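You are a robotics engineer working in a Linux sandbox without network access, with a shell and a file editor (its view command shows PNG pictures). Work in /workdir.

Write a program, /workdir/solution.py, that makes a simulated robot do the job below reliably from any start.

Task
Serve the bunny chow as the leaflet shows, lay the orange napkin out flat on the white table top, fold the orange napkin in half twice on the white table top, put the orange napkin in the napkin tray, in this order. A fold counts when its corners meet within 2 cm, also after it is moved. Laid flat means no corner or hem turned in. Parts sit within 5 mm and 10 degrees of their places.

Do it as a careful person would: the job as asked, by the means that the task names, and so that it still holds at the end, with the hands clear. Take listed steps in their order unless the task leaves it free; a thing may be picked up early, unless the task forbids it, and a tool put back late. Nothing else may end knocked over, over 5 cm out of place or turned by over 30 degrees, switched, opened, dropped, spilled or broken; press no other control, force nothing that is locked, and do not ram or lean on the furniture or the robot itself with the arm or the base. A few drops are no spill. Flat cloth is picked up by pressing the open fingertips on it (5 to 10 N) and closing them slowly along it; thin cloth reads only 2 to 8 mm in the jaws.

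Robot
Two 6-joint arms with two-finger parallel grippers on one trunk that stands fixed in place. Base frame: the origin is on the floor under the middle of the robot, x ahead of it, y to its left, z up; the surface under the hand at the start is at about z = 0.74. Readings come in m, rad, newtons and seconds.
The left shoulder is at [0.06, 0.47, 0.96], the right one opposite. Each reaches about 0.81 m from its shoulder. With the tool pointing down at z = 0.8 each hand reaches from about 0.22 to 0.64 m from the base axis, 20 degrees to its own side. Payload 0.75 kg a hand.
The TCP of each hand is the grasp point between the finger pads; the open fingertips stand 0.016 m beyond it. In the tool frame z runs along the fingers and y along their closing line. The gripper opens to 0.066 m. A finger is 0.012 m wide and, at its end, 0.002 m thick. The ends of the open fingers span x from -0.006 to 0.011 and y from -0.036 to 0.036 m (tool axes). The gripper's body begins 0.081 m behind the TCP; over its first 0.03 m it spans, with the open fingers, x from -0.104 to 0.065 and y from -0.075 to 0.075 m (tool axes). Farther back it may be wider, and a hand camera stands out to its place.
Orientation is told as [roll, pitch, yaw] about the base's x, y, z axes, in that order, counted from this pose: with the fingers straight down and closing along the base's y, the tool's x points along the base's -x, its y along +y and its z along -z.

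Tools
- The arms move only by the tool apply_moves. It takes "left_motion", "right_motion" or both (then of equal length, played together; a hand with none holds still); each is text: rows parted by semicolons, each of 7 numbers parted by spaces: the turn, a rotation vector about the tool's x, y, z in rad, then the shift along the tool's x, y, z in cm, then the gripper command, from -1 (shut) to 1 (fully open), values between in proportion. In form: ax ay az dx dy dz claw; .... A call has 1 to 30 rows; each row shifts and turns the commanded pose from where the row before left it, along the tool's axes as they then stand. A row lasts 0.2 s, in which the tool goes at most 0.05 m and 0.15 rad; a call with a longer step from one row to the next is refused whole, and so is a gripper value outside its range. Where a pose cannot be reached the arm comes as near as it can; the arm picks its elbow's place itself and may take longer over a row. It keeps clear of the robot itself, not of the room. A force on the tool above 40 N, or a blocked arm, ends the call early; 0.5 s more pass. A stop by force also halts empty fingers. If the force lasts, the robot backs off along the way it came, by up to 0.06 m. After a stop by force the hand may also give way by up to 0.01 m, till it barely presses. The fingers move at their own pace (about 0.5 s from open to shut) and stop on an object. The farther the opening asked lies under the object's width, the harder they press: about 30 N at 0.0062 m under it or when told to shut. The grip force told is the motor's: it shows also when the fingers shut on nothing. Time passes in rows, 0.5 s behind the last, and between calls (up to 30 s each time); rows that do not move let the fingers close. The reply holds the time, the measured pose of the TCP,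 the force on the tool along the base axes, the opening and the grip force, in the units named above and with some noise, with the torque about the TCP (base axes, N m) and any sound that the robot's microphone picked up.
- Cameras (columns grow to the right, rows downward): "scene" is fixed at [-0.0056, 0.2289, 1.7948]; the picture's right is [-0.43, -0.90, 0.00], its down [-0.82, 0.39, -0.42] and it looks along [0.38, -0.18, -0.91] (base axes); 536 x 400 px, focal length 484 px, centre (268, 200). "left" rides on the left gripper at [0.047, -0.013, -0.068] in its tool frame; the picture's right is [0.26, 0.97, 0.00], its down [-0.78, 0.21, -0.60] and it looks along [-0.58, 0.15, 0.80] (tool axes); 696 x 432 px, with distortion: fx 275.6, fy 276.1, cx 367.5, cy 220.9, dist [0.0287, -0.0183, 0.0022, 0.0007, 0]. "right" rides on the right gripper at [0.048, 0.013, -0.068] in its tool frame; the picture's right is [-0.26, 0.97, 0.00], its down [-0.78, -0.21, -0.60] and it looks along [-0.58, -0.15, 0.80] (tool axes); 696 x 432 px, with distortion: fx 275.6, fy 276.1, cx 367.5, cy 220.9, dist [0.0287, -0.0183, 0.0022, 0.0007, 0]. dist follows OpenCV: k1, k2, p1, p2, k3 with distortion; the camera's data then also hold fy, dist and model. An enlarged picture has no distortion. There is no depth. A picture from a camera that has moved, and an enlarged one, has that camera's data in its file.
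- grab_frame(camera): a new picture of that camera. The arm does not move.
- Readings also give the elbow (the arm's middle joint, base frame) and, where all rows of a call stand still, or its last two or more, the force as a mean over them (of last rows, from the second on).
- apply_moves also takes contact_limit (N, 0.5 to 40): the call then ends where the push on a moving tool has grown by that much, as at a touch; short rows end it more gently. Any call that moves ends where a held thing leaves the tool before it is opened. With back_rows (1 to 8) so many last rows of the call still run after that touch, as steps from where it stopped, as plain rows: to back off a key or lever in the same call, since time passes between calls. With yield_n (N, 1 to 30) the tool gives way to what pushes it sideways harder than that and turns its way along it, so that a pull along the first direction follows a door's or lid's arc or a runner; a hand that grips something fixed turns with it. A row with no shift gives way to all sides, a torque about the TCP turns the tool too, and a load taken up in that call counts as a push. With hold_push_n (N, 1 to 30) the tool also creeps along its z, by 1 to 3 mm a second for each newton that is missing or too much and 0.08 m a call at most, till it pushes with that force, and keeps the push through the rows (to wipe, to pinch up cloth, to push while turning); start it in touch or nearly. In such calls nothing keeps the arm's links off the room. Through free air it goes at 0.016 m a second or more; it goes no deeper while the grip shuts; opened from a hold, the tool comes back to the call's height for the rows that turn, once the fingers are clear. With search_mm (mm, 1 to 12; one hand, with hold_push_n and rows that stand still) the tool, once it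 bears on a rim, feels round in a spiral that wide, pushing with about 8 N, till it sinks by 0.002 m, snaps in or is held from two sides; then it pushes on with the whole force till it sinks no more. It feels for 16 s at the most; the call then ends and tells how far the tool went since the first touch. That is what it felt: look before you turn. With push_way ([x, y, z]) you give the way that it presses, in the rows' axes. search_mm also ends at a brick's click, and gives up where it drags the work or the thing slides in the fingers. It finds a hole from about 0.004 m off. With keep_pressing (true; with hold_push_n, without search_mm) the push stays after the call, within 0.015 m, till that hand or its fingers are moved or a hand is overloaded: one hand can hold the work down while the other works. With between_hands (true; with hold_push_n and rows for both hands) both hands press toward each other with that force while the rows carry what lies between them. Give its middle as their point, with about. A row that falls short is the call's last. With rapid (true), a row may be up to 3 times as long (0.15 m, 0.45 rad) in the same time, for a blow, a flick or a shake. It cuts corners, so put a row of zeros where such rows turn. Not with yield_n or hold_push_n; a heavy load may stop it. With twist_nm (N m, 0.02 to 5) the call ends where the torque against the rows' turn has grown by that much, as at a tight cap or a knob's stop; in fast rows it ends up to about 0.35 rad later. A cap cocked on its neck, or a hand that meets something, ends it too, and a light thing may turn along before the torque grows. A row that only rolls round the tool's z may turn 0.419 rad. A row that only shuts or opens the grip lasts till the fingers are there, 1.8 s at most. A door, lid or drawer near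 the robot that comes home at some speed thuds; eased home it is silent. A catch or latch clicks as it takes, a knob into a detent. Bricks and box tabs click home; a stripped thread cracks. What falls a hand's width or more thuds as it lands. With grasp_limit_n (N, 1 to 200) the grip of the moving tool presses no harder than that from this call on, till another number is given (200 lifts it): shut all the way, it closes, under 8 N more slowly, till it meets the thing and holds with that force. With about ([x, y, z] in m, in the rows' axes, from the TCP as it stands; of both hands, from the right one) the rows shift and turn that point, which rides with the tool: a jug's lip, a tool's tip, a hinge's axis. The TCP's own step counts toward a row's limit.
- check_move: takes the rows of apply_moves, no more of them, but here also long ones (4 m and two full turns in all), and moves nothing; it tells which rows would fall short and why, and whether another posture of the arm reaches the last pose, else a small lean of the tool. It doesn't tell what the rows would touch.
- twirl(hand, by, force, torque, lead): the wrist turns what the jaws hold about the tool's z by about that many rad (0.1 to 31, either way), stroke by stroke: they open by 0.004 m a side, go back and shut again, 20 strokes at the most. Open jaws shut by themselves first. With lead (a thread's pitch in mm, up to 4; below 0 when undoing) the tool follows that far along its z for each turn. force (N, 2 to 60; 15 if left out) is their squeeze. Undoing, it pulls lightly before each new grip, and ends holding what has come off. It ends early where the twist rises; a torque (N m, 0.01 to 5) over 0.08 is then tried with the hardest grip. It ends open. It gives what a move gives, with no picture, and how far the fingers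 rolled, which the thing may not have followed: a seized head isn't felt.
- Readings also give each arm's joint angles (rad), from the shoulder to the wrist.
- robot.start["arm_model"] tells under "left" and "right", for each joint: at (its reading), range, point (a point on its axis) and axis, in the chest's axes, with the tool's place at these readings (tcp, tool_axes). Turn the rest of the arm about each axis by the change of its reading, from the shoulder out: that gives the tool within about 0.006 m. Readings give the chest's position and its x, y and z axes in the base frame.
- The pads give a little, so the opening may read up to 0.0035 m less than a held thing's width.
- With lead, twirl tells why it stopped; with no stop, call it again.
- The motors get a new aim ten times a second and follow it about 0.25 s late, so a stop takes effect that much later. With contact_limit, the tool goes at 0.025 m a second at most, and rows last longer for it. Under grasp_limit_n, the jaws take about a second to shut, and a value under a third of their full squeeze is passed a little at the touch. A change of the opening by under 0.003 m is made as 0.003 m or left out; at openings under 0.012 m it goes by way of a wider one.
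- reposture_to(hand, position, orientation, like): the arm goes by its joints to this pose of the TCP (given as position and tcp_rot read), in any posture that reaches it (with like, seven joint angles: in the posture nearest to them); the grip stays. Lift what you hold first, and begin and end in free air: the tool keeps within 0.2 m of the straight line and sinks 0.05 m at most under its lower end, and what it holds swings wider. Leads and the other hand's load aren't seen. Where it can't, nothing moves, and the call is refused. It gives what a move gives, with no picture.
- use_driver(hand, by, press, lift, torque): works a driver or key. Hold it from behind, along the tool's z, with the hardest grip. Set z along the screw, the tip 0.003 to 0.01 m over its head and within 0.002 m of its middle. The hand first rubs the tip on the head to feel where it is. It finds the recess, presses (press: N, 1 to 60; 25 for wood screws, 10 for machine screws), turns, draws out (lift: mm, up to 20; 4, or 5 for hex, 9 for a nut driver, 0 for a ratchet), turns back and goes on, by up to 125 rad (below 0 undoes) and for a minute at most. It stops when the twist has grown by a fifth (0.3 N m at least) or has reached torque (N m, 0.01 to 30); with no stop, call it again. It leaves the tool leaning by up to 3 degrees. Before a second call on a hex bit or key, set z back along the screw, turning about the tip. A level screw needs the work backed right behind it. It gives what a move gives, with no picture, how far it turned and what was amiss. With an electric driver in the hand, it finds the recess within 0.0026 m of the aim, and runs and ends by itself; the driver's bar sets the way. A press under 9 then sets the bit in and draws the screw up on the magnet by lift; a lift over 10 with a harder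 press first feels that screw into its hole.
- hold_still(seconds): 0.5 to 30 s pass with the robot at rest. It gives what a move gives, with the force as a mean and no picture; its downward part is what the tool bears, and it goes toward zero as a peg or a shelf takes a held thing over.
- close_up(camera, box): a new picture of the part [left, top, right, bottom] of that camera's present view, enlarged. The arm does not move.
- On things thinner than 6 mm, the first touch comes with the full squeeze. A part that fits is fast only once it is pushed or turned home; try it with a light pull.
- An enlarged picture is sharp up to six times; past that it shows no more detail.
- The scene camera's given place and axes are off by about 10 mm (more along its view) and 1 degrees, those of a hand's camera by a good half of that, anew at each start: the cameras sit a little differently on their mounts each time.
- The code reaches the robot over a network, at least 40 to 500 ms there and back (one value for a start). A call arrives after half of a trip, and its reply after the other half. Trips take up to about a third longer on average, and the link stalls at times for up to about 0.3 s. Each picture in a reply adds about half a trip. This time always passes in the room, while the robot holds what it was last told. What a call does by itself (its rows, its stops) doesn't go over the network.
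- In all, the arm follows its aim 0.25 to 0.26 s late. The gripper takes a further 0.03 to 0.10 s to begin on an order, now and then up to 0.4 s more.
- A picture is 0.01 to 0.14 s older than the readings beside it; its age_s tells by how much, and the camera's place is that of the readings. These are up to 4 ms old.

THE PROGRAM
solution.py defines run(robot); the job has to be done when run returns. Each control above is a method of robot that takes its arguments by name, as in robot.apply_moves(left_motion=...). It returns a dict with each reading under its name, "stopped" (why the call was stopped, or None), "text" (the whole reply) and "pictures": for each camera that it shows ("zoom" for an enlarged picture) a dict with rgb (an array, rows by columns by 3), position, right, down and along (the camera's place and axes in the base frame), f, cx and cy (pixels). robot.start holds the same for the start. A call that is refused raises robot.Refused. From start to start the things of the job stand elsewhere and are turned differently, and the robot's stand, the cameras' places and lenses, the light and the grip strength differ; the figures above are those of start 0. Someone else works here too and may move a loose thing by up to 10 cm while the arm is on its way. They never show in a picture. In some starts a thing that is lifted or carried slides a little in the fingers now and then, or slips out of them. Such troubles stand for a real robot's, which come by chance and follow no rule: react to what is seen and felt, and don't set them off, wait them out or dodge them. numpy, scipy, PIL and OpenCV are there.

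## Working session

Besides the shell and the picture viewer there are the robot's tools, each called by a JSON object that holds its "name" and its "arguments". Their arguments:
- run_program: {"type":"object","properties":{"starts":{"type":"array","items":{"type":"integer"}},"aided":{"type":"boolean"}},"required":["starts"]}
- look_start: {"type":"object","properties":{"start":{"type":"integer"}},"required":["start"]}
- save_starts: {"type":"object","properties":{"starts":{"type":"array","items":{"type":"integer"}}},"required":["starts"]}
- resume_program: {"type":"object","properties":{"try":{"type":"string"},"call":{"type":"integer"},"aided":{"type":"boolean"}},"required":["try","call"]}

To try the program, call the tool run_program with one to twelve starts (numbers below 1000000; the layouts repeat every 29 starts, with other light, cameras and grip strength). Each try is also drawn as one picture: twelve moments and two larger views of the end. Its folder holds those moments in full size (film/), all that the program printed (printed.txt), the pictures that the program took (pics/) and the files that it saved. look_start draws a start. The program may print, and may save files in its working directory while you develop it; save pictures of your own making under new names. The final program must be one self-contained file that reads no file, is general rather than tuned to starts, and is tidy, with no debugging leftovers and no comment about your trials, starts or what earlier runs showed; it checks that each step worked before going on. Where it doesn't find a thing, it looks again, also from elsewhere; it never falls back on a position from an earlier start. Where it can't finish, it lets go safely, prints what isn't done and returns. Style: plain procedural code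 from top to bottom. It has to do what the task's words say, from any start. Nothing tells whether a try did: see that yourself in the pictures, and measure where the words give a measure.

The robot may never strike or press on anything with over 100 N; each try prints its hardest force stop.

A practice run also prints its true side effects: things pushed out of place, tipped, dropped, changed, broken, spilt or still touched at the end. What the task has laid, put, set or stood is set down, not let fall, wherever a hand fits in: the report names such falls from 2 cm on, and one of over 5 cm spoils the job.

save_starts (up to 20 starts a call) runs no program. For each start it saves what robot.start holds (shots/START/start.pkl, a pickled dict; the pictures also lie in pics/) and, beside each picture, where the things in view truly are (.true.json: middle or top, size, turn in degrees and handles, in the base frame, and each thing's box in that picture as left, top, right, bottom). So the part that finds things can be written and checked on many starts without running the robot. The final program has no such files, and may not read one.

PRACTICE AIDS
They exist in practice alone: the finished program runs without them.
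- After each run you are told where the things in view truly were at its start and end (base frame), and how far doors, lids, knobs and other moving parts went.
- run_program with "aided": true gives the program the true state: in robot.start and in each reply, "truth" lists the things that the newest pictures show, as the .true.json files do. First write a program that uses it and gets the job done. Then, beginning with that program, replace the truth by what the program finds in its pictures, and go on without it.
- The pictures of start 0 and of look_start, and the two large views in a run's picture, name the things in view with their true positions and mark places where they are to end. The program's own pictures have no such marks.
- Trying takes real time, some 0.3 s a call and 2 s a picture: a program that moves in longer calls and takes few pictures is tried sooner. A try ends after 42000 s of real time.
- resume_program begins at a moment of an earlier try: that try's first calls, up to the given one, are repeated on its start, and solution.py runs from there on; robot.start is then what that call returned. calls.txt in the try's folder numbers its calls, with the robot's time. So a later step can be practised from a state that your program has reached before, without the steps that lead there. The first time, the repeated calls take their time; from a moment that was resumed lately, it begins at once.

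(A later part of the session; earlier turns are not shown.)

```bash
cd /workdir; cat src/p1_arms.py src/p4_room.py src/p6_board.py
```

```text
"""Serve the bunny chow, spread the napkin, fold it twice and put it in its tray.

Lengths are in metres, angles in radians.  A pose of a hand is
[x, y, z, roll, pitch, yaw], with x, y, z the point between its fingertips.
"""
import cv2
import numpy as np
from scipy import ndimage
from scipy.optimize import least_squares
from scipy.spatial.transform import Rotation

HANDS = ("left", "right")
SIDE = {"left": 1.0, "right": -1.0}
TABLE = 0.74
OPENING = 0.066
TIP = np.array([0.0035, 0.0, 0.016])
DOWN = np.diag([-1.0, 1.0, -1.0])
FLANGE = np.array([[0.0, 0.0, 1.0], [0.0, 1.0, 0.0], [-1.0, 0.0, 0.0]])
UPPER_ARM, ELBOW_BEND, FOREARM, WRIST = np.hypot(0.3, 0.06), np.arctan2(0.06, 0.3), 0.3, 0.2
JOINT_LOW = np.array([-2.9, -1.7, 0.2, -2.0, 0.22, -2.9])
JOINT_HIGH = np.array([2.9, 1.15, 2.95, 2.0, 2.1, 2.9])
# A first guess of how far each joint trails its command when it runs backward and forward.
TRAIL = np.array([[-0.002, -0.015, -0.008, -0.002, -0.005, -0.002], [0.002, 0.0, 0.0, 0.002, 0.0, 0.002]])

JOB = {}     # the robot, its last reply and the steps that are done
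ARM = {}     # for each hand: its calibration and what it was last told
PLACE = {}   # for each thing: [x, y, yaw], as last seen
LEVEL = {}   # for each thing that is not on the table top itself: the height of its underside


# ---------------------------------------------------------------- geometry

def turn(axis, angle):
    """Rotation matrices about the x (0), y (1) or z (2) axis."""
    angle = np.asarray(angle, float)
    i, j = (axis + 1) % 3, (axis + 2) % 3
    m = np.zeros(angle.shape + (3, 3))
    m[..., axis, axis] = 1.0
    m[..., i, i] = m[..., j, j] = np.cos(angle)
    m[..., j, i] = np.sin(angle)
    m[..., i, j] = -np.sin(angle)
    return m


def spin(vector):
    return Rotation.from_rotvec(vector).as_matrix()


def spin_of(matrix):
    return Rotation.from_matrix(matrix).as_rotvec()


def wrap(angle, period=2 * np.pi):
    return (angle + period / 2) % period - period / 2


def length(v):
    return np.linalg.norm(v, axis=-1)


def unit(v):
    return v / np.maximum(length(v), 1e-9)[..., None]


def heading(v):
    return np.arctan2(v[..., 1], v[..., 0])


def way(angle):
    return np.stack([np.cos(angle), np.sin(angle)], -1)


def at_height(xy, z):
    xy = np.asarray(xy, float)[..., :2]
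    return np.concatenate([xy, np.broadcast_to(z, xy.shape[:-1])[..., None]], -1)


def attitude(pose):
    """The tool's axes (as columns) at these poses."""
    return turn(2, pose[..., 5]) @ turn(1, pose[..., 4]) @ turn(0, pose[..., 3]) @ DOWN


def make_pose(hand, point, axes):
    """The pose with this point and these axes, its yaw on the turn the wrist can take."""
    pose = np.r_[point, Rotation.from_matrix(axes @ DOWN).as_euler("xyz")]
    outward = bearing(hand, point)
    pose[5] = outward + wrap(pose[5] - outward)
    return pose


def raised(pose, by):
    return pose + np.array([0, 0, by, 0, 0, 0])


def other(hand):
    return "right" if hand == "left" else "left"


# ---------------------------------------------------------------- arms

def bearing(hand, point):
    return heading(np.asarray(point)[..., :2] - ARM[hand]["shoulder"][:2])


def forward(hand, q):
    """TCP and tool axes for these joint angles."""
    waist = turn(2, q[..., 0])
    upper = waist @ turn(1, q[..., 1] + ELBOW_BEND)
    fore = waist @ turn(1, q[..., 1] + q[..., 2] - np.pi / 2)
    axes = fore @ turn(0, q[..., 3]) @ turn(1, q[..., 4]) @ turn(0, q[..., 5]) @ FLANGE
    tcp = UPPER_ARM * upper[..., 2] + FOREARM * fore[..., 0] + WRIST * axes[..., 2]
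    return ARM[hand]["shoulder"] + tcp, axes


def inverse(hand, tcp, axes, longest=UPPER_ARM + FOREARM - 1e-4):
    """Joint angles, elbow up; a pose beyond reach gives the arm stretched towards it."""
    w = tcp - WRIST * axes[..., 2] - ARM[hand]["shoulder"]
    span = np.minimum(length(w), longest)
    rise = np.arctan2(length(w[..., :2]), w[..., 2])
    upper = rise - np.arccos((UPPER_ARM ** 2 + span ** 2 - FOREARM ** 2) / (2 * UPPER_ARM * span))
    fore = np.arctan2(UPPER_ARM * np.cos(upper) - span * np.cos(rise),
                      span * np.sin(rise) - UPPER_ARM * np.sin(upper))
    m = np.swapaxes(turn(2, heading(w)) @ turn(1, fore), -1, -2) @ axes @ FLANGE.T
    return np.stack([heading(w), upper - ELBOW_BEND, fore - upper + ELBOW_BEND + np.pi / 2,
                     np.arctan2(m[..., 1, 0], -m[..., 2, 0]), np.arccos(np.clip(m[..., 0, 0], -1, 1)),
                     np.arctan2(m[..., 0, 1], m[..., 0, 2])], -1)


def joints_for(hand, pose):
    """The joint readings at which the fingertips truly are at this pose."""
    fault, axes = ARM[hand]["fault"], attitude(pose)
    return inverse(hand, pose[..., :3] - axes @ TIP - fault[6:9], axes, 0.602) - fault[:6]


def true_tool(hand, q, fault):
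    """True TCP and axes at these readings.  A fault holds the six joint offsets,
    the shift of the arm's foot, and the shift and turn of the hand's camera."""
    tcp, axes = forward(hand, q + fault[:6])
    return tcp + fault[6:9], axes


def reachable(hand, pose):
    q = joints_for(hand, pose)
    bend = q[..., 2] + ARM[hand]["fault"][2]
    return ((q > JOINT_LOW) & (q < JOINT_HIGH)).all(-1) & (bend > 0.46)


def read_tool(hand, reply):
    angles = np.r_[0.0, 0.0, 0.0, reply[hand + "_tcp_rot"]]
    return np.array(reply[hand + "_position"], float), attitude(angles)


def read_joints(hand):
    return inverse(hand, *read_tool(hand, JOB["reply"]))


def where(hand):
    """The pose at which the fingertips are now."""
    tcp, axes = true_tool(hand, read_joints(hand), ARM[hand]["fault"])
    return make_pose(hand, tcp + axes @ TIP, axes)


def gap(hand):
    return JOB["reply"][hand + "_finger_gap"]


def begin(robot):
    for state in (JOB, ARM, PLACE, LEVEL):
        state.clear()
    JOB.update(robot=robot, reply=robot.start, done=[])
    for hand in HANDS:
        tcp, axes = read_tool(hand, robot.start)
        picture = robot.start["pictures"][hand]
        shoulder = np.add(robot.start["chest position"], robot.start["arm_model"][hand]["point"][1])
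        ARM[hand] = dict(shoulder=shoulder, fault=np.zeros(15), lead=np.zeros(6), trail=TRAIL.copy(), aim=(tcp, axes),
                         opening=gap(hand), white=None, drifted=True,
                         mount=(axes.T @ (picture["position"] - tcp), axes.T @ camera_axes(picture)))
        ARM[hand]["goal"] = where(hand)


def learn_trail(hand, commands, before):
    """Note how far the joints that ran in this move trail their commands."""
    q = read_joints(hand)
    last_step = commands[-1] - commands[max(len(commands) - 4, 0)]
    for trail, sign in zip(ARM[hand]["trail"], (-1, 1)):
        ran = (sign * (q - before) > 0.008) & (sign * last_step > 0.003)
        trail += 0.35 * np.clip(commands[-1] - q - trail, -0.015, 0.015) * ran


def step_towards(aim, tcp, axes):
    """The next aim of a tool, no farther from the last than a row may go."""
    shift, twist = tcp - aim[0], spin_of(aim[1].T @ axes)
    share = 1 / max(1.0, length(shift) / 0.049, length(twist) / 0.148)
    return aim[0] + share * shift, aim[1] @ spin(share * twist)


def play(paths, **options):
    """Run rows of [pose, opening] for one or both hands.  True if nothing stopped them."""
    count = max(len(path) for path in paths.values())
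    for first in range(0, count, 30):
        motions, commands = {}, {}
        for hand, path in paths.items():
            arm = ARM[hand]
            part = np.asarray(path)[np.minimum(np.arange(first, min(first + 30, count)), len(path) - 1)]
            commands[hand] = np.vstack([inverse(hand, *arm["aim"]), joints_for(hand, part[:, :6]) + arm["lead"]])
            aims = [arm["aim"]]
            for tcp, axes in zip(*forward(hand, commands[hand][1:])):
                aims.append(step_towards(aims[-1], tcp, axes))
            rows = [np.r_[spin_of(a.T @ b), a.T @ (q - p) * 100, np.clip(2 * opening / OPENING - 1, -1, 1)]
                    for (p, a), (q, b), opening in zip(aims, aims[1:], part[:, 6])]
            motions[hand + "_motion"] = ";".join(" ".join("%.5f" % v for v in row) for row in rows)
            arm.update(aim=aims[-1], goal=part[-1, :6], opening=part[-1, 6])
        before = {hand: read_joints(hand) for hand in paths}
        reply = JOB["reply"] = JOB["robot"].apply_moves(**motions, **options)
        for hand in paths:
            if reply["stopped"] or "hold_push_n" in options or any(key.startswith(hand + " hand") for key in reply):
                ARM[hand].update(aim=read_tool(hand, reply), goal=where(hand), lead=np.zeros(6), drifted=True)
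            else:
                learn_trail(hand, commands[hand], before[hand])
        if reply["stopped"]:
            return False
    return True


def line(start, end, count, opening):
    """Rows from one pose to another that set off and arrive gently."""
    s = np.arange(1, count + 1) / count
    s = 0.5 * s + 0.25 * (1 - np.cos(np.pi * s))
    return np.c_[start + s[:, None] * (end - start), np.full(count, opening)]


def glide(routes, pace=0.03, opening=None, fine=False, **options):
    """Take the hands together through their lists of poses, by pace per row.
    A fine move keeps the lead that was learnt against the joints' friction."""
    routes = {hand: np.vstack([ARM[hand]["goal"], route]) for hand, route in routes.items()}
    paths = {hand: [] for hand in routes}
    for leg in range(max(len(route) for route in routes.values()) - 1):
        ends = {hand: route[np.minimum([leg, leg + 1], len(route) - 1)] for hand, route in routes.items()}
        count = max(max(length(b[:3] - a[:3]) / pace, length(b[3:] - a[3:]) / min(0.1, 5 * pace))
                    for a, b in ends.values())
        for hand, (a, b) in ends.items():
            width = ARM[hand]["opening"] if opening is None else opening
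            paths[hand].extend(line(a, b, int(count) + 1, width))
    if not fine:
        for hand in routes:
            ARM[hand]["lead"] = np.zeros(6)
    return play(paths, **options)


def creep(poses, pace=0.008):
    """A short, exact move: the command runs ahead of each joint by as much as that joint will trail it."""
    for hand, pose in poses.items():
        arm, q = ARM[hand], read_joints(hand)
        to_go, lag = joints_for(hand, pose) - q, inverse(hand, *arm["aim"]) - q
        back, forth = 0.7 * arm["trail"] + 0.3 * arm["trail"].mean(0)
        lead = np.where(to_go > 0.0015, np.maximum(lag, forth), np.where(to_go < -0.0015, np.minimum(lag, back), lag))
        arm["lead"] = np.clip(lead, -0.06, 0.06)
    return glide(poses, pace, fine=True)


def trim(hands, within, tries=3):
    """Correct these hands sideways, at the height they have got to."""
    for _ in range(tries):
        misses = {hand: where(hand) - ARM[hand]["goal"] for hand in hands}
        astray = {hand: raised(ARM[hand]["goal"], miss[2]) for hand, miss in misses.items()
                  if length(miss[:2]) > within or length(wrap(miss[3:])) > 0.02}
        if not astray:
            return
        creep(astray)


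def renew_aim(hand):
    """After a touch the commanded pose is known only roughly: set it anew, in free air."""
    arm = ARM[hand]
    if arm["drifted"]:
        tcp, axes = arm["aim"]
        try:
            JOB["reply"] = JOB["robot"].reposture_to(
                hand=hand, position=tcp.tolist(), like=JOB["reply"][hand + "_joint angles"],
                orientation=Rotation.from_matrix(axes @ DOWN).as_euler("xyz").tolist())
            arm["drifted"] = False
        except JOB["robot"].Refused:
            pass


def set_opening(hands, opening, rows=1, **options):
    """Move the fingers to this opening in so many rows, with the hands still."""
    steps = np.arange(1, rows + 1) / rows
    return play({hand: [np.r_[ARM[hand]["goal"], gap(hand) + s * (opening - gap(hand))] for s in steps]
                 for hand in hands}, **options)


def rest_pose(hand):
    return np.array([0.3, 0.46 * SIDE[hand], 1.0, 0.0, 0.0, 0.0])


# ---------------------------------------------------------------- keeping clear

# The hand's body as boxes of (x from, x to, half y, back from, back to), counted from the fingertips.
HAND_BOXES = ((-0.04, 0.028, 0.078, 0.088, 0.122), (0.028, 0.062, 0.024, 0.085, 0.11),
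              (-0.12, -0.04, 0.027, 0.11, 0.155), (-0.043, 0.025, 0.04, 0.13, 0.21))
DECK_FRONT, DECK_TOP = 0.165, 0.89


def hand_points(opening):
    """Points on the hand's surface in the tool's axes, the fingers' ends left out."""
    points = [(x, sign * (opening / 2 + y), -back) for back in (0.008, 0.018, 0.03, 0.045, 0.06, 0.075)
              for x in (-0.005 - 0.4 * back, 0.0, 0.005 + 0.26 * back)
              for y in (0.09 * back, 0.002 + min(0.42 * back, 0.028)) for sign in (-1, 1)]
    for low, high, half, *backs in HAND_BOXES:
        points += [(x, y, -back) for x in np.linspace(low, high, 3) for y in np.linspace(-half, half, 2 + int(half / 0.015))
                   for back in backs]
    return np.array(points)


def clearance(poses, points, skip=()):
    """For each pose, how near these points of the hand come to anything."""
    points = poses[..., None, :3] + points @ np.swapaxes(attitude(poses), -1, -2)
    gaps = [points[..., 2] - TABLE + 0.012, np.maximum(points[..., 0] - DECK_FRONT + 0.01, points[..., 2] - DECK_TOP)]
    gaps += [np.maximum(*distance_to(name, points)) for name in PLACE if name in SIZE and name not in skip]
    if "leaflet" in PLACE:
        aside = np.abs(own_frame(PLACE["leaflet"], points)[..., 1]) - LEAFLET_HALF
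        gaps.append(np.max([0.9 * before_leaflet(points), aside, points[..., 2] - TABLE - LEAFLET_HEIGHT], 0) - 0.004)
    return np.min(gaps, 0).min(-1)


def unwound(hand, poses):
    """These poses, with each yaw on the turn that the wrist can take."""
    poses, outward = np.array(poses, float), bearing(hand, poses)
    poses[..., 5] = outward + wrap(poses[..., 5] - outward)
    return poses


def strain(hand, poses):
    """0 where the arm is at ease, rising to 1 near its limits and to 100 beyond them."""
    q = joints_for(hand, poses)
    room = np.minimum(q - JOINT_LOW, JOINT_HIGH - q).min(-1)
    return np.where(reachable(hand, poses), np.maximum(np.clip(1 - room / 0.2, 0, 1), np.clip(2 - q[..., 2] / 0.4, 0, 1)), 100.0)


def backed(poses, by):
    """These poses, drawn back along the fingers."""
    poses = np.array(poses, float)
    poses[..., :3] -= by * attitude(poses)[..., 2]
    return poses


def combinations(*choices):
    return np.stack(np.meshgrid(*choices, indexing="ij"), -1).reshape(-1, len(choices))


def travel(hand, goal, opening=None, load=None, skip=(), pace=0.03):
    """Go to a pose over whatever lies between; load holds points of what the hand carries."""
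    start = ARM[hand]["goal"]
    points = np.vstack([hand_points(OPENING if load is None else gap(hand)), [[0, 0, 0]] if load is None else load])
    best = (-1.0, None)
    for height, pull in combinations(max(start[2], goal[2]) + np.arange(0, 0.15, 0.015), [0.0, 0.1]):
        first, last = np.r_[start[:2], height, start[3:]], np.r_[goal[:2], height, goal[3:]]
        middle = (first + last) / 2
        middle[0] = max(middle[0] - pull, min(middle[0], 0.32))
        room = clearance(np.vstack([np.linspace(first, middle, 12)[1:], np.linspace(middle, last, 12)[:-1]]), points, skip).min()
        if room > best[0] + 0.003:
            best = (room, [first, middle, last, goal] if pull else [first, last, goal])
        if room > 0.028:
            break
    return glide({hand: best[1]}, pace, opening)


def park(hand):
    if length(ARM[hand]["goal"] - rest_pose(hand)) > 0.01:
        travel(hand, rest_pose(hand))


def view_pose(hand, target, distance, yaw=None):
    """A clear pose from which the hand's camera looks down on this point as steeply as it can."""
    target = at_height(target, TABLE)
    yaw = bearing(hand, target) / 2 if yaw is None else yaw
    angles = combinations([-0.3, 0.0, 0.3], np.arange(-0.7, 0.55, 0.1), yaw + np.arange(-1.2, 1.3, 0.3))
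    poses = unwound(hand, aim_camera(hand, target, distance, angles))
    eyes, _ = camera_at(hand, poses[:, :3], attitude(poses), ARM[hand]["fault"])
    cost = (length(unit(eyes - target)[:, :2]) * 3 + np.abs(angles[:, 0]) + np.abs(angles[:, 2] - yaw) * 0.4 + strain(hand, poses)
            + 50 * (clearance(poses, hand_points(OPENING)) < 0.035) + 50 * (poses[:, 2] < TABLE + 0.09))
    return poses[cost.argmin()]


def nearer_hand(point):
    return "left" if point[1] > 0.05 else "right"


def look_at(hand, target, distance, **carrying):
    park(other(hand))
    travel(hand, view_pose(hand, target, distance), **(carrying or {"opening": OPENING}))
    return look(hand)


# ---------------------------------------------------------------- touching down

def push_felt(hand):
    return JOB["reply"][hand + "_wrist_force"][2] - ARM[hand]["idle"]


def lower(poses, heights):
    """Come down to these poses through these heights, noting at the first what force is felt in free air."""
    for step, height in enumerate(heights):
        creep({hand: raised(pose, height) for hand, pose in poses.items()}, pace=0.012)
        if not step:
            for hand in poses:
                ARM[hand]["idle"] = JOB["reply"][hand + "_wrist_force"][2]


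def press(hands, force, deepest=0.004):
    """Lean the shoulders on until the hands push down with this force, or have sunk that far below their goals."""
    for _ in range(8):
        weak = [hand for hand in hands if push_felt(hand) < force - 1 and where(hand)[2] > ARM[hand]["goal"][2] - deepest]
        if not weak:
            return
        for hand in weak:
            ARM[hand]["lead"][1] += np.clip((force - push_felt(hand)) / 700, 0.002, 0.012)
        play({hand: [np.r_[ARM[hand]["goal"], ARM[hand]["opening"]]] * 2 for hand in weak})


# ---------------------------------------------------------------- making room for the napkin

NAPKIN = 0.298


def napkin_spot():
    """The middle of the place where the napkin is to be spread: before the leaflet, beside the tray."""
    farthest = PLACE["leaflet"][0] if "leaflet" in PLACE else JOB["edge"] + 0.41
    x = min(max(JOB["edge"] + 0.185, 0.42), farthest - 0.185)
    return np.array([max(x, 0.365), min(0.03, outline("tray")[:, 1].min() - 0.19)])


def see_board():
    """Measure the board, looking farther around where it has been moved."""
    hand = nearer_hand(PLACE["board"])
    for distance, reach in ((0.3, 0.04), (0.36, 0.14)):
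        view = look_at(hand, PLACE["board"], distance)
        if measure(view, "board", 0.0) or measure(view, "board", reach):
            return True
    return False


def push_poses(hand, sign):
    """Leaning poses with both fingertips at the side of the board from which it is pushed to the left (1) or right (-1)."""
    yaw = PLACE["board"][2]
    push = sign * np.pi / 2 + wrap(yaw - sign * np.pi / 2, np.pi / 2)
    touch = PLACE["board"][:2] - SIZE["board"][int(abs(np.cos(push - yaw)) < 0.7)] * way(push)
    return unwound(hand, [[*touch, TABLE + 0.007, 0.0, -lean * np.cos(flip), push + flip]
                          for lean in np.arange(0.2, 1.05, 0.1) for flip in (0.0, np.pi)])


def slide_board(target):
    """Push the board, with what is on it, sideways to this point.  True once it is seen there."""
    for _ in range(8):
        if not see_board():
            return False
        ahead, aside = np.clip(target[:2] - PLACE["board"][:2], -0.06, 0.06)
        print('   slide', PLACE['board'], target)  #D
        if abs(aside) < 0.012:
            return True
        sign, plans = np.sign(aside), []
        before = np.array([0, -0.014 * sign, 0, 0, 0, 0])
        after = np.array([np.clip(ahead, -0.2 * abs(aside), 0.2 * abs(aside)), aside, 0, 0, 0, 0])
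        for hand in HANDS:
            poses = push_poses(hand, sign)
            cost = (awkwardness(hand, poses, np.full(len(poses), OPENING), ["board", "heap"]) + np.abs(poses[:, 4])
                    + strain(hand, poses + before) + strain(hand, poses + after))
            plans.append((cost.min(), hand, cost.argmin()))
        cost, hand, choice = min(plans)
        if cost > 100:
            return False
        planned = push_poses(hand, sign)[choice]
        print('   push', hand, planned, cost)  #D
        park(other(hand))
        travel(hand, raised(planned + before, 0.06), OPENING)
        measure(look(hand), "board", 0.14)
        pose = push_poses(hand, sign)[choice]
        if length(pose[:2] - planned[:2]) < 0.015:
            lower({hand: pose + before}, [0.03, 0.012, 0.0])
            creep({hand: pose + after}, pace=0.005)
            creep({hand: raised(pose + after + before, 0.008)})
            glide({hand: raised(pose + after + before, 0.07)}, pace=0.012, fine=True)
            renew_aim(hand)
            settle("board", PLACE["board"] + after[:3])
    return False


def make_room():
    """Push the board to the right until the napkin has room beside it."""
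    excess = outline("board")[:, 1].max() - (JOB["spot"][1] - 0.195)
    return excess < 0.012 or slide_board(PLACE["board"][:2] - [0, excess])
```

```bash
cd /workdir; cat src/p5_serve.py
```

```text
# ---------------------------------------------------------------- finding things

def largest_piece(mask, points):
    """The outline of the largest piece that this mask marks on a grid of points; None if it is too small for the napkin."""
    mask = cv2.morphologyEx(mask.astype(np.uint8), cv2.MORPH_OPEN, np.ones((3, 3), np.uint8))
    loop = max(cv2.findContours(mask, cv2.RETR_EXTERNAL, cv2.CHAIN_APPROX_NONE)[0], key=cv2.contourArea, default=None)
    if loop is None or cv2.contourArea(loop) * length(points[1, 0] - points[0, 0]) ** 2 < 0.007:
        return None
    return points[loop[:, 0, 1], loop[:, 0, 0], :2]


def find_cloth(views, low, high, step=0.003):
    """The outline of the napkin on the table in this area, or None."""
    points = at_height(grid(low, high, step), TABLE + 0.002)
    mask = np.nan_to_num(from_above(views, [likeness(view, "cloth") for view in views], points)) > 0.5
    for name in PLACE:
        if name in PATCH:
            mask &= distance_to(name, points)[0] > 0
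    return largest_piece(mask, points)


def find_table_edge(views):
    """Where the table top begins, on the robot's side."""
    points = at_height(grid((0.1, -0.4), (0.45, 0.4), 0.003), TABLE)
    share = np.nan_to_num(from_above(views, [likeness(view, "table") for view in views], points)).mean(1)
    return points[np.argmax(share > 0.6 * share.max()), 0, 0]


def find_things(views):
    """Find the leaflet, the table's edge, the loose parts and the napkin in pictures of the whole table."""
    if "leaflet" not in PLACE:
        place, score = find_leaflet(views)
        if score > 0.25:
            PLACE["leaflet"] = place
    JOB["edge"] = find_table_edge(views)
    loose = [name for name in SEATS if name not in JOB["done"]]
    for name in loose:
        PLACE.pop(name, None)
        LEVEL.pop(name, None)
    for name in loose:
        place, score = spot(views, name, (0.15, -0.75), (0.75, 0.4), avoid=[thing for thing in PLACE if thing in PATCH])
        if score > 0.25:
            PLACE[name] = place
    JOB["cloth"] = find_cloth(views, (0.15, -0.4), (0.8, 0.7))
    if JOB["cloth"] is not None:
        PLACE["heap"] = np.r_[JOB["cloth"].mean(0), 0.0]


def look_for(name):
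    """Search for a part that is not where it was: first around there, then all over the table."""
    if name in PLACE:
        view = look_at(nearer_hand(PLACE[name]), PLACE[name], 0.3)
        measure(view, "board", 0.0)
        for level in (0.0, BOARD_TOP):
            LEVEL[name] = level
            if measure(view, name, 0.14, tilt=0.1) and (distance_to("board", at_height(PLACE[name], 0.0))[0] < 0) == (level > 0):
                return True
    for shift in (0.03, -0.04):
        for hand in HANDS:
            travel(hand, overview_poses(hand, shift * SIDE[hand])[0])
        find_things(overview(HANDS, shift))
        if name in PLACE and measure(look_at(nearer_hand(PLACE[name]), PLACE[name], 0.22), name, 0.04):
            return True
    return False


# ---------------------------------------------------------------- planning the grasps

GRIP = {"loaf": 9, "plug": 6, "chutney": 20, "carrot": 20, "raita": 20, "spoon": 20}
BREAD = ("loaf", "plug")
HOVER = 0.05


def seat_of(name):
    """Where a part belongs, as [x, y, yaw]; the plug goes by the loaf that it closes."""
    if name == "plug":
        return PLACE["loaf"]
    return np.r_[laid(SEATS[name][:2], PLACE["board"]), PLACE["board"][2]]


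def grasps_of(name):
    """Ways to hold a part, as rows of the hand's pose in the part's frame and the width held."""
    pitches, across = np.arange(-0.8, 0.81, 0.1), [-np.pi / 2, np.pi / 2]
    if name == "loaf":
        return combinations([0], [0], [0.04], [-0.07, 0, 0.07], pitches, across, [0.058])
    if name == "plug":
        return np.vstack([combinations([0], [0], [0.0155], [-0.12, 0, 0.12], pitches, yaws, [width])
                          for yaws, width in ((across, 0.04), ([0, np.pi], 0.056))])
    if name == "spoon":
        return np.vstack([combinations([-0.04, -0.028, -0.015, 0.0], [0], [0.0028 + 0.01 * roll ** 2], [roll], pitches, [0, np.pi], [0.011])
                          for roll in (-0.4, -0.3, -0.15, 0, 0.15, 0.3, 0.4)])
    return combinations([0], [0], [0.017], [0], pitches, np.arange(24) * np.pi / 12, [0.0415])


def wide_enough(width):
    return np.minimum(OPENING, width + np.where(width < 0.02, 0.013, 0.02))


def holding_poses(hand, grasps, places, level):
    xy = places[..., :2] + grasps[..., :1] * way(places[..., 2])
    angles = grasps[..., 3:6] + places[..., 2:] * [0, 0, 1]
    return unwound(hand, np.concatenate([at_height(xy, TABLE + level + grasps[..., 2]), angles], -1))


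def awkwardness(hand, poses, openings, skip):
    """The cost of working at these poses: 100 or more where they are out of reach or touch something."""
    cost = np.maximum(strain(hand, poses), strain(hand, backed(poses, HOVER)) / 2) + strain(hand, raised(poses, HOVER)) // 100 * 2
    cost[cost >= 50] = 200.0
    for opening in np.unique(openings):
        these = (cost < 50) & (openings == opening)
        room = np.minimum(*(clearance(p[these], hand_points(opening), skip) for p in (poses, backed(poses, 0.025))))
        cost[these] += np.clip(1 - room / 0.014, 0, 9) ** 2 * 6 + 100 * (room < 0)
    return cost


def seat_choices(name):
    """Rows of the turns about the vertical, and about the spoon's handle, that a part may have over its seat."""
    turns = np.arange(0, 2 * np.pi, PERIOD.get(name, np.pi / 12))
    return combinations(turns, np.arange(-0.4, 0.41, 0.1) if name == "spoon" else [0.0])


def seat_costs(hand, name, grasps):
    """For each of these grasps and each seat choice, the cost of putting the part in its seat."""
    costs = []
    for yaw, roll in seat_choices(name):
        poses = holding_poses(hand, grasps, seat_of(name) + [0, 0, yaw], SEATS[name][2] + 0.004 * (name == "spoon"))
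        poses[:, 3] += roll * np.cos(grasps[:, 5])
        costs.append(awkwardness(hand, poses, grasps[:, 6] + 0.007, (name, "board") + ("loaf",) * (name == "plug")) + 5 * abs(roll))
    return np.array(costs).T


def lean_costs(hand, grasps):
    return 6 * np.abs(grasps[:, 3]) + 2 * np.abs(grasps[:, 4]) + (hand == "left") + (grasps[:, 6] == 0.056)


def pick_choices(hand, name):
    """The best grasps for a part where it lies, and their costs."""
    grasps, level = grasps_of(name), LEVEL.get(name, 0.0)
    under = ["board"] * (level > 0) + ["loaf"] * (level > 0.03)
    poses = holding_poses(hand, grasps, PLACE[name], level)
    cost = awkwardness(hand, poses, wide_enough(grasps[:, 6]), [name] + under) + lean_costs(hand, grasps)
    best = np.argsort(cost)[:60]
    return grasps[best], cost[best]


def plan_part(name):
    """The cost, hand and grasp of the best way to take a part straight to its seat."""
    plans = []
    for hand in HANDS:
        grasps, cost = pick_choices(hand, name)
        cost = cost + seat_costs(hand, name, grasps).min(1)
        plans.append((cost.min(), hand, grasps[cost.argmin()], None))
    return min(plans, key=lambda plan: plan[0])


def plan_relay(name):
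    """The cost, hand, grasp and free place for a part that must be put down and taken anew on its way."""
    steps = np.arange(-0.175, 0.18, 0.025)
    places = PLACE[name] + combinations(steps, steps, np.arange(12) * np.pi / 6)
    points = at_height(places[:, None, :2] + np.linspace(-1, 1, 3)[:, None] * SIZE[name][0] * way(places[:, None, 2]), TABLE)
    room = [distance_to(thing, points)[0] for thing in PLACE if thing in SIZE and thing != name] + [points[..., 0] - JOB["edge"]]
    if JOB["cloth"] is not None:
        room.append(length(points[..., None, :2] - JOB["cloth"][::4]).min(-1))
    room = np.min(room, axis=(0, 2)) - SIZE[name][1]
    places, onward = places[room > 0.015], []
    for hand in HANDS:
        grasps = grasps_of(name)[grasps_of(name)[:, 5] < np.pi + 0.1]
        cost = seat_costs(hand, name, grasps).min(1) + lean_costs(hand, grasps)
        onward += [cost[i] + 2 * strain(hand, holding_poses(hand, grasps[i], places, 0.0)) for i in np.argsort(cost)[:40]]
    onward = np.min(onward, 0) + 60 * np.maximum(0.05 - room[room > 0.015], 0)
    plans = [(200.0, None, None, None)]
    for hand in HANDS:
        for grasp, cost in list(zip(*pick_choices(hand, name)))[:8]:
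            few = np.argsort(onward + strain(hand, holding_poses(hand, grasp, places, 0.0)))[:30]
            poses = holding_poses(hand, grasp, places[few], 0.0)
            cost = cost + onward[few] + awkwardness(hand, poses, np.full(len(few), grasp[6] + 0.01), [name])
            plans.append((cost.min(), hand, grasp, places[few[cost.argmin()]]))
    return min(plans, key=lambda plan: plan[0])


def plan_step(name):
    """The best next move of a part.  Only where there is no other may the hand come close over the soft heap of cloth."""
    for level in (0.0, -0.035):
        LEVEL["heap"] = level
        cost, hand, grasp, place = plan_part(name)
        if cost > 12:
            cost, hand, grasp, place = min(plan_relay(name), (cost + 2, hand, grasp, place), key=lambda plan: plan[0])
        if cost < 100:
            break
    return cost, hand, grasp, place


# ---------------------------------------------------------------- serving

def draw_out_board():
    """If a seat lies too near the robot's deck, grip the board between two hollows and draw it out a little."""
    start = PLACE["board"]
    for pull in (0.0, 0.015, 0.03, 0.042):
        PLACE["board"] = start + [pull, 0, 0]
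        upright = {name: grasps_of(name)[np.abs(grasps_of(name)[:, 3:5]).sum(1) < 0.01] for name in ("loaf", "chutney", "spoon")}
        if all(min(seat_costs(hand, name, grasps[:12]).min() for hand in HANDS) < 1.2 for name, grasps in upright.items()):
            break
    PLACE["board"] = start
    if not pull:
        return
    hand = "right"
    measure(look_at(hand, start, 0.3), "board", 0.14)
    pairs = np.array([(seat_of(a)[:2], seat_of(b)[:2]) for a in DISHES for b in DISHES if a != b])
    poses = unwound(hand, np.c_[at_height(pairs.mean(1), TABLE + 0.0105), np.zeros((6, 2)), heading(pairs[:, 0] - pairs[:, 1]) + np.pi / 2])
    pose = poses[(awkwardness(hand, poses, np.full(6, 0.056), ["board"]) - poses[:, 0]).argmin()]
    travel(hand, raised(pose, 0.04), 0.056)
    lower({hand: pose}, [0.02, 0.008, 0.0])
    set_opening([hand], 0.0, grasp_limit_n=25)
    set_opening([hand], 0.0)
    print('   board grip', gap(hand), pull)  #D
    creep({hand: pose + [pull, 0, 0, 0, 0, 0]}, pace=0.005)
    let_go(hand, 0.04)
    measure(look_at(hand, start + [pull, 0, 0], 0.3), "board", 0.06)
    print('   board', PLACE['board'] - start)  #D


def let_go(hand, width):
    """Open the fingers and draw back; where they catch in a hollow, ease them out of it first."""
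    opening, start = min(OPENING, width + 0.008), where(hand)
    for rise in (0.005, 0.01, 0.015):
        set_opening([hand], opening, 2)
        if gap(hand) < opening - 0.003:
            set_opening([hand], opening, 2)
        if gap(hand) > opening - 0.003:
            break
        print('   CAUGHT', gap(hand))  #D
        set_opening([hand], 0.0)
        creep({hand: raised(start, rise)})
    else:
        set_opening([hand], opening, 2)
    clear = backed(where(hand), 0.02)
    creep({hand: clear})
    glide({hand: backed(clear, HOVER)}, pace=0.012, fine=True)
    renew_aim(hand)


def pick_up(name, hand, grasp):
    """Take a part with this grasp.  Gives its origin and axes in the tool's frame, or None."""
    level, above = LEVEL.get(name, 0.0), SIZE[name][3] - grasp[2]
    planned = holding_poses(hand, grasp, PLACE[name], level)
    park(other(hand))
    travel(hand, backed(planned, HOVER + above), OPENING)
    fit = measure(look(hand), name, 0.03, tilt=0.1 if level and name != "plug" else 0.008)
    if not fit:
        look_for(name)
        return None
    pose = holding_poses(hand, grasp, PLACE[name], level)
    if length(pose[:2] - planned[:2]) > 0.015 or abs(pose[5] - planned[5]) > 0.25:
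        return None
    if level:
        pose[:2] += fit["axes"][:2, 2] * (grasp[2] + above / 2)
        pose[2] = max(pose[2], TABLE + BOARD_TOP + 0.001)
    glide({hand: backed(pose, above + 0.024)}, pace=0.012, opening=wide_enough(grasp[6]))
    for back in (above + 0.012, above / 4 + 0.003, 0.0):
        creep({hand: backed(pose, back)})
    trim([hand], 0.002, 2)
    set_opening([hand], 0.0, grasp_limit_n=GRIP[name])
    set_opening([hand], 0.0)
    print('   grip', name, hand, grasp.round(2), gap(hand), JOB['reply'][hand + '_grasp_force'], ((where(hand) - pose) * 1e3).round(1)[:3])  #D
    if not grasp[6] * (0.7 if name in BREAD else 1.0) - 0.004 < gap(hand) < grasp[6] + 0.005:
        let_go(hand, grasp[6])
        return None
    now = where(hand)
    origin, axes = attitude(now).T @ (body_of(name)[1] - now[:3]), attitude(now).T @ fit["axes"]
    origin[1] = -grasp[2] * axes[1, 2]
    LEVEL.pop(name, None)
    glide({hand: raised(pose, 0.035)}, pace=0.012)
    return None if has_lost(hand, name, grasp) else (origin, axes)


def pose_for(hand, hold, place, level, roll=0.0):
    """The hand's pose at which what it holds is at this place."""
    axes, pivot = turn(2, place[2]) @ turn(0, roll), np.array([0, 0, 0.006])
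    tool = axes @ hold[1].T
    return make_pose(hand, at_height(place, TABLE + level) + pivot - axes @ pivot - tool @ hold[0], tool)


def see_held(view, name, hold, width):
    """Fit the part between the fingers, which squash the bread.  Gives its origin and axes in the tool's frame."""
    tip, tool = view["tool"]
    closing = np.abs(hold[1][1])
    squash = 1 - closing ** 2 * (1 - view["gap"] / width) * (name in BREAD)
    fits = [fit_shape(view, lambda eye: edges_of(name, eye / squash) * np.r_[squash, squash, 1, 1, 1],
                      tip + tool @ (hold[0] + shift), tool @ hold[1], np.r_[0.004 - 0.003 * closing, 0.015 + 0.05 * closing],
                      reaches=(16, 10, 6, 4, 3))
            for shift in ([0, 0, 0], [0, 0, 0.007], [0.005, 0, 0], [-0.005, 0, 0])]
    fit = max(fits, key=lambda fit: fit["met"] * (1.15 if fit is fits[0] else 1))
    print('   held', name, fit['met'], round(fit['share'], 2), ((tool.T @ (fit["origin"] - tip) - hold[0]) * 1e3).round(1), np.degrees(spin_of(tool.T @ fit['axes'] @ hold[1].T)).round(1))  #D
    return (tool.T @ (fit["origin"] - tip), tool.T @ fit["axes"]) if fit["share"] > 0.45 and fit["met"] > 20 else hold


def held_body(view, name, hold):
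    tip, tool = view["tool"]
    return [(name, tip + tool @ hold[0], tool @ hold[1])]


def load_of(name, hold):
    """What travel() has to know of a held part."""
    points = np.vstack([at_height(loop[::4], z) for rings in BODIES[name] for loop, z in rings])
    return dict(load=hold[0] + points @ hold[1].T, skip=[name], pace=0.025)


def has_lost(hand, name, grasp):
    """True if the part has left the fingers; it is then thought to lie under them."""
    if gap(hand) > grasp[6] / 2:
        return False
    print('   LOST', name, where(hand))  #D
    PLACE[name] = np.r_[where(hand)[:2], PLACE[name][2]]
    glide({hand: raised(where(hand), 0.03)})
    renew_aim(hand)
    look_for(name)
    return True


def wiggle(hand):
    """Circle the fingertips from the wrist, so that a part that rests on the rim of its seat slips in."""
    pose, steps = ARM[hand]["goal"], np.arange(1, 19)
    arm = attitude(pose)[:, 2] * (WRIST + TIP[2])
    swings = [spin(at_height(size * way(angle), 0.0)) for size, angle in zip(np.interp(steps, [0, 9, 16, 18], [0.012, 0.028, 0.028, 0]), steps * 0.85)]
    play({hand: [np.r_[make_pose(hand, pose[:3] + swing @ arm - arm, swing @ attitude(pose)), 0.0] for swing in swings]})


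def see_board_past(hand, name, hold):
    """Measure the board, looking past the part in the hand."""
    for aside in (0.12, -0.12, 0.0):
        view = look_at(hand, PLACE["board"][:2] + [0, aside], 0.28, **load_of(name, hold))
        held = held_body(view, name, hold)
        fit = measure(view, "board", 0.0, held) or measure(view, "board", 0.14, held)
        if fit:
            return fit
    return None


def aim_at_seat(name, hand, grasp, hold):
    """Carry the held part over its seat and aim it by sight.  Gives the pose in which it
    will sit, its turn there and how it lies in the hand, or None if it is lost on the way."""
    seen = None
    for _ in range(3):
        yaw, roll = seat_choices(name)[seat_costs(hand, name, grasp[None])[0].argmin()]
        planned = pose_for(hand, hold, seat_of(name) + [0, 0, yaw], SEATS[name][2], roll)
        travel(hand, raised(planned, 0.035 if name == "plug" else 0.05), **load_of(name, hold))
        if has_lost(hand, name, grasp):
            return None
        view = look(hand)
        hold = see_held(view, name, hold, grasp[6])
        seen = measure(view, "board", 0.0, held_body(view, name, hold)) or seen
        if name == "plug":
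            seen = measure(view, "loaf", 0.0, held_body(view, name, hold)) or seen
        pose = pose_for(hand, hold, seat_of(name) + [0, 0, yaw], SEATS[name][2], roll)
        print('   aim', ((pose - planned) * 1e3).round(1), seen and (seen['met'], round(float(seen['share']), 2))); aim_truth(view, name, hold)  #D
        if not seen:
            seen = see_board_past(hand, name, hold)
        elif length(pose[:2] - planned[:2]) < 0.015:
            break
    # The fingertips stay above the rim of the seat.
    pose[2] = max(pose[2], TABLE + (SEATS["loaf"][2] + SIZE["loaf"][3] + 0.005 if name == "plug" else BOARD_TOP))
    return pose, yaw, hold


def went_in(name, hand, grasp, hold, pose):
    """Ease the held part into its seat.  False if it is felt or seen to catch on the rim."""
    for height in (0.006, 0.0015):
        creep({hand: raised(pose, height)})
    if name != "plug":
        press([hand], 3.0, 0.007)
        print('   pressed', ((where(hand) - pose) * 1e3).round(1)[:3], round(push_felt(hand), 1), end='')  #D
        wiggle(hand)
    print('   end', ((where(hand) - pose) * 1e3).round(1)[:3], round(push_felt(hand), 1))  #D
    high = where(hand)[2] - pose[2]
    if name == "spoon":
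        return creep({hand: raised(where(hand), 0.002)})
    if name in DISHES:
        return high < 0.0035
    if name == "loaf":
        creep({hand: raised(pose, high + 0.001)})
    origin, axes = see_held(look(hand), name, hold, grasp[6])
    seat_truth(name)  #D
    return high < 0.006 and length(spin_of(axes @ hold[1].T)[:2]) < 0.07


def put_in_seat(name, hand, grasp, hold):
    """Set the held part down in its seat, aiming anew where it catches.  False if it is lost on the way."""
    for tries_left in (2, 1, 0):
        aim = aim_at_seat(name, hand, grasp, hold)
        if aim is None:
            return False
        pose, yaw, hold = aim
        lower({hand: pose}, [0.028, 0.02, 0.012])
        trim([hand], 0.0007)
        if has_lost(hand, name, grasp):
            return False
        if went_in(name, hand, grasp, hold, pose) or not tries_left:
            break
        glide({hand: raised(pose, 0.03)}, pace=0.012)
    LEVEL[name], PLACE[name] = SEATS[name][2], seat_of(name) + [0, 0, yaw]
    let_go(hand, grasp[6] + 0.012 * (name == "plug"))
    return True


def put_aside(name, hand, grasp, hold, place):
    pose = pose_for(hand, hold, place, 0.0)
    travel(hand, raised(pose, 0.03), **load_of(name, hold))
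    if not has_lost(hand, name, grasp):
        lower({hand: pose}, [0.012, 0.002])
        press([hand], 2.0, 0.01)
        PLACE[name] = place
        let_go(hand, grasp[6])


def misfit(hand, name):
    """Look at a part on the board.  Under 1 if it sits well in its seat."""
    set_opening([hand], OPENING)
    for distance in (0.0, 0.2, 0.27):
        view = look_at(hand, seat_of(name), distance) if distance else look(hand)
        base = measure(view, "board", distance / 5)
        if name == "plug":
            base = measure(view, "loaf", 0.0)
            PLACE[name][:2] = PLACE["loaf"][:2]
        fit = measure(view, name, 0.0, tilt=0.008 if name == "plug" else 0.15)
        if base and fit:
            turned = wrap(PLACE[name][2] - seat_of(name)[2], PERIOD.get(name, 1e-9))
            high = (fit["origin"][2] - base["origin"][2] - SEATS[name][2]) * (name != "plug")
            print('   seen', (own_frame(seat_of(name), PLACE[name]) * 1e3).round(1), 'yaw %.1f high %.1f tilt %.1f share %.2f' % (np.degrees(turned), high * 1e3, np.degrees(np.arccos(fit['axes'][2, 2])), fit['share']), distance)  #D
            aside, lean = length(PLACE[name][:2] - seat_of(name)[:2]), length(fit["axes"][:2, 2])
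            if name == "spoon":
                return max(aside / 0.007, abs(turned) / 0.12, high / 0.005, lean / 0.13)
            return max(aside / 0.0035, abs(turned) / 0.1, high / 0.0028, lean / 0.055)
    look_for(name)
    return 9.0


def serve(name):
    """Bring one part to its seat.  True once it is seen to sit there."""
    puts = 0
    for _ in range(12):
        if name not in PLACE and not look_for(name):
            return False
        part, (cost, hand, grasp, place) = name, plan_step(name)
        neighbours = [thing for thing in SEATS if thing in PLACE and thing != name and thing not in JOB["done"]]
        if cost > 100 and neighbours:
            part = min(neighbours, key=lambda thing: length(PLACE[thing][:2] - PLACE[name][:2]))
            cost, hand, grasp, place = plan_relay(part)
        if cost > 100:
            return False
        hold = pick_up(part, hand, grasp)
        if hold and place is not None:
            put_aside(part, hand, grasp, hold, place)
        elif hold and put_in_seat(name, hand, grasp, hold):
            puts += 1
            r = misfit(hand, name)
            seat_truth(name)  #D
            if r < (1.0 if puts < 3 else 1.8):
                return True
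    return False
```

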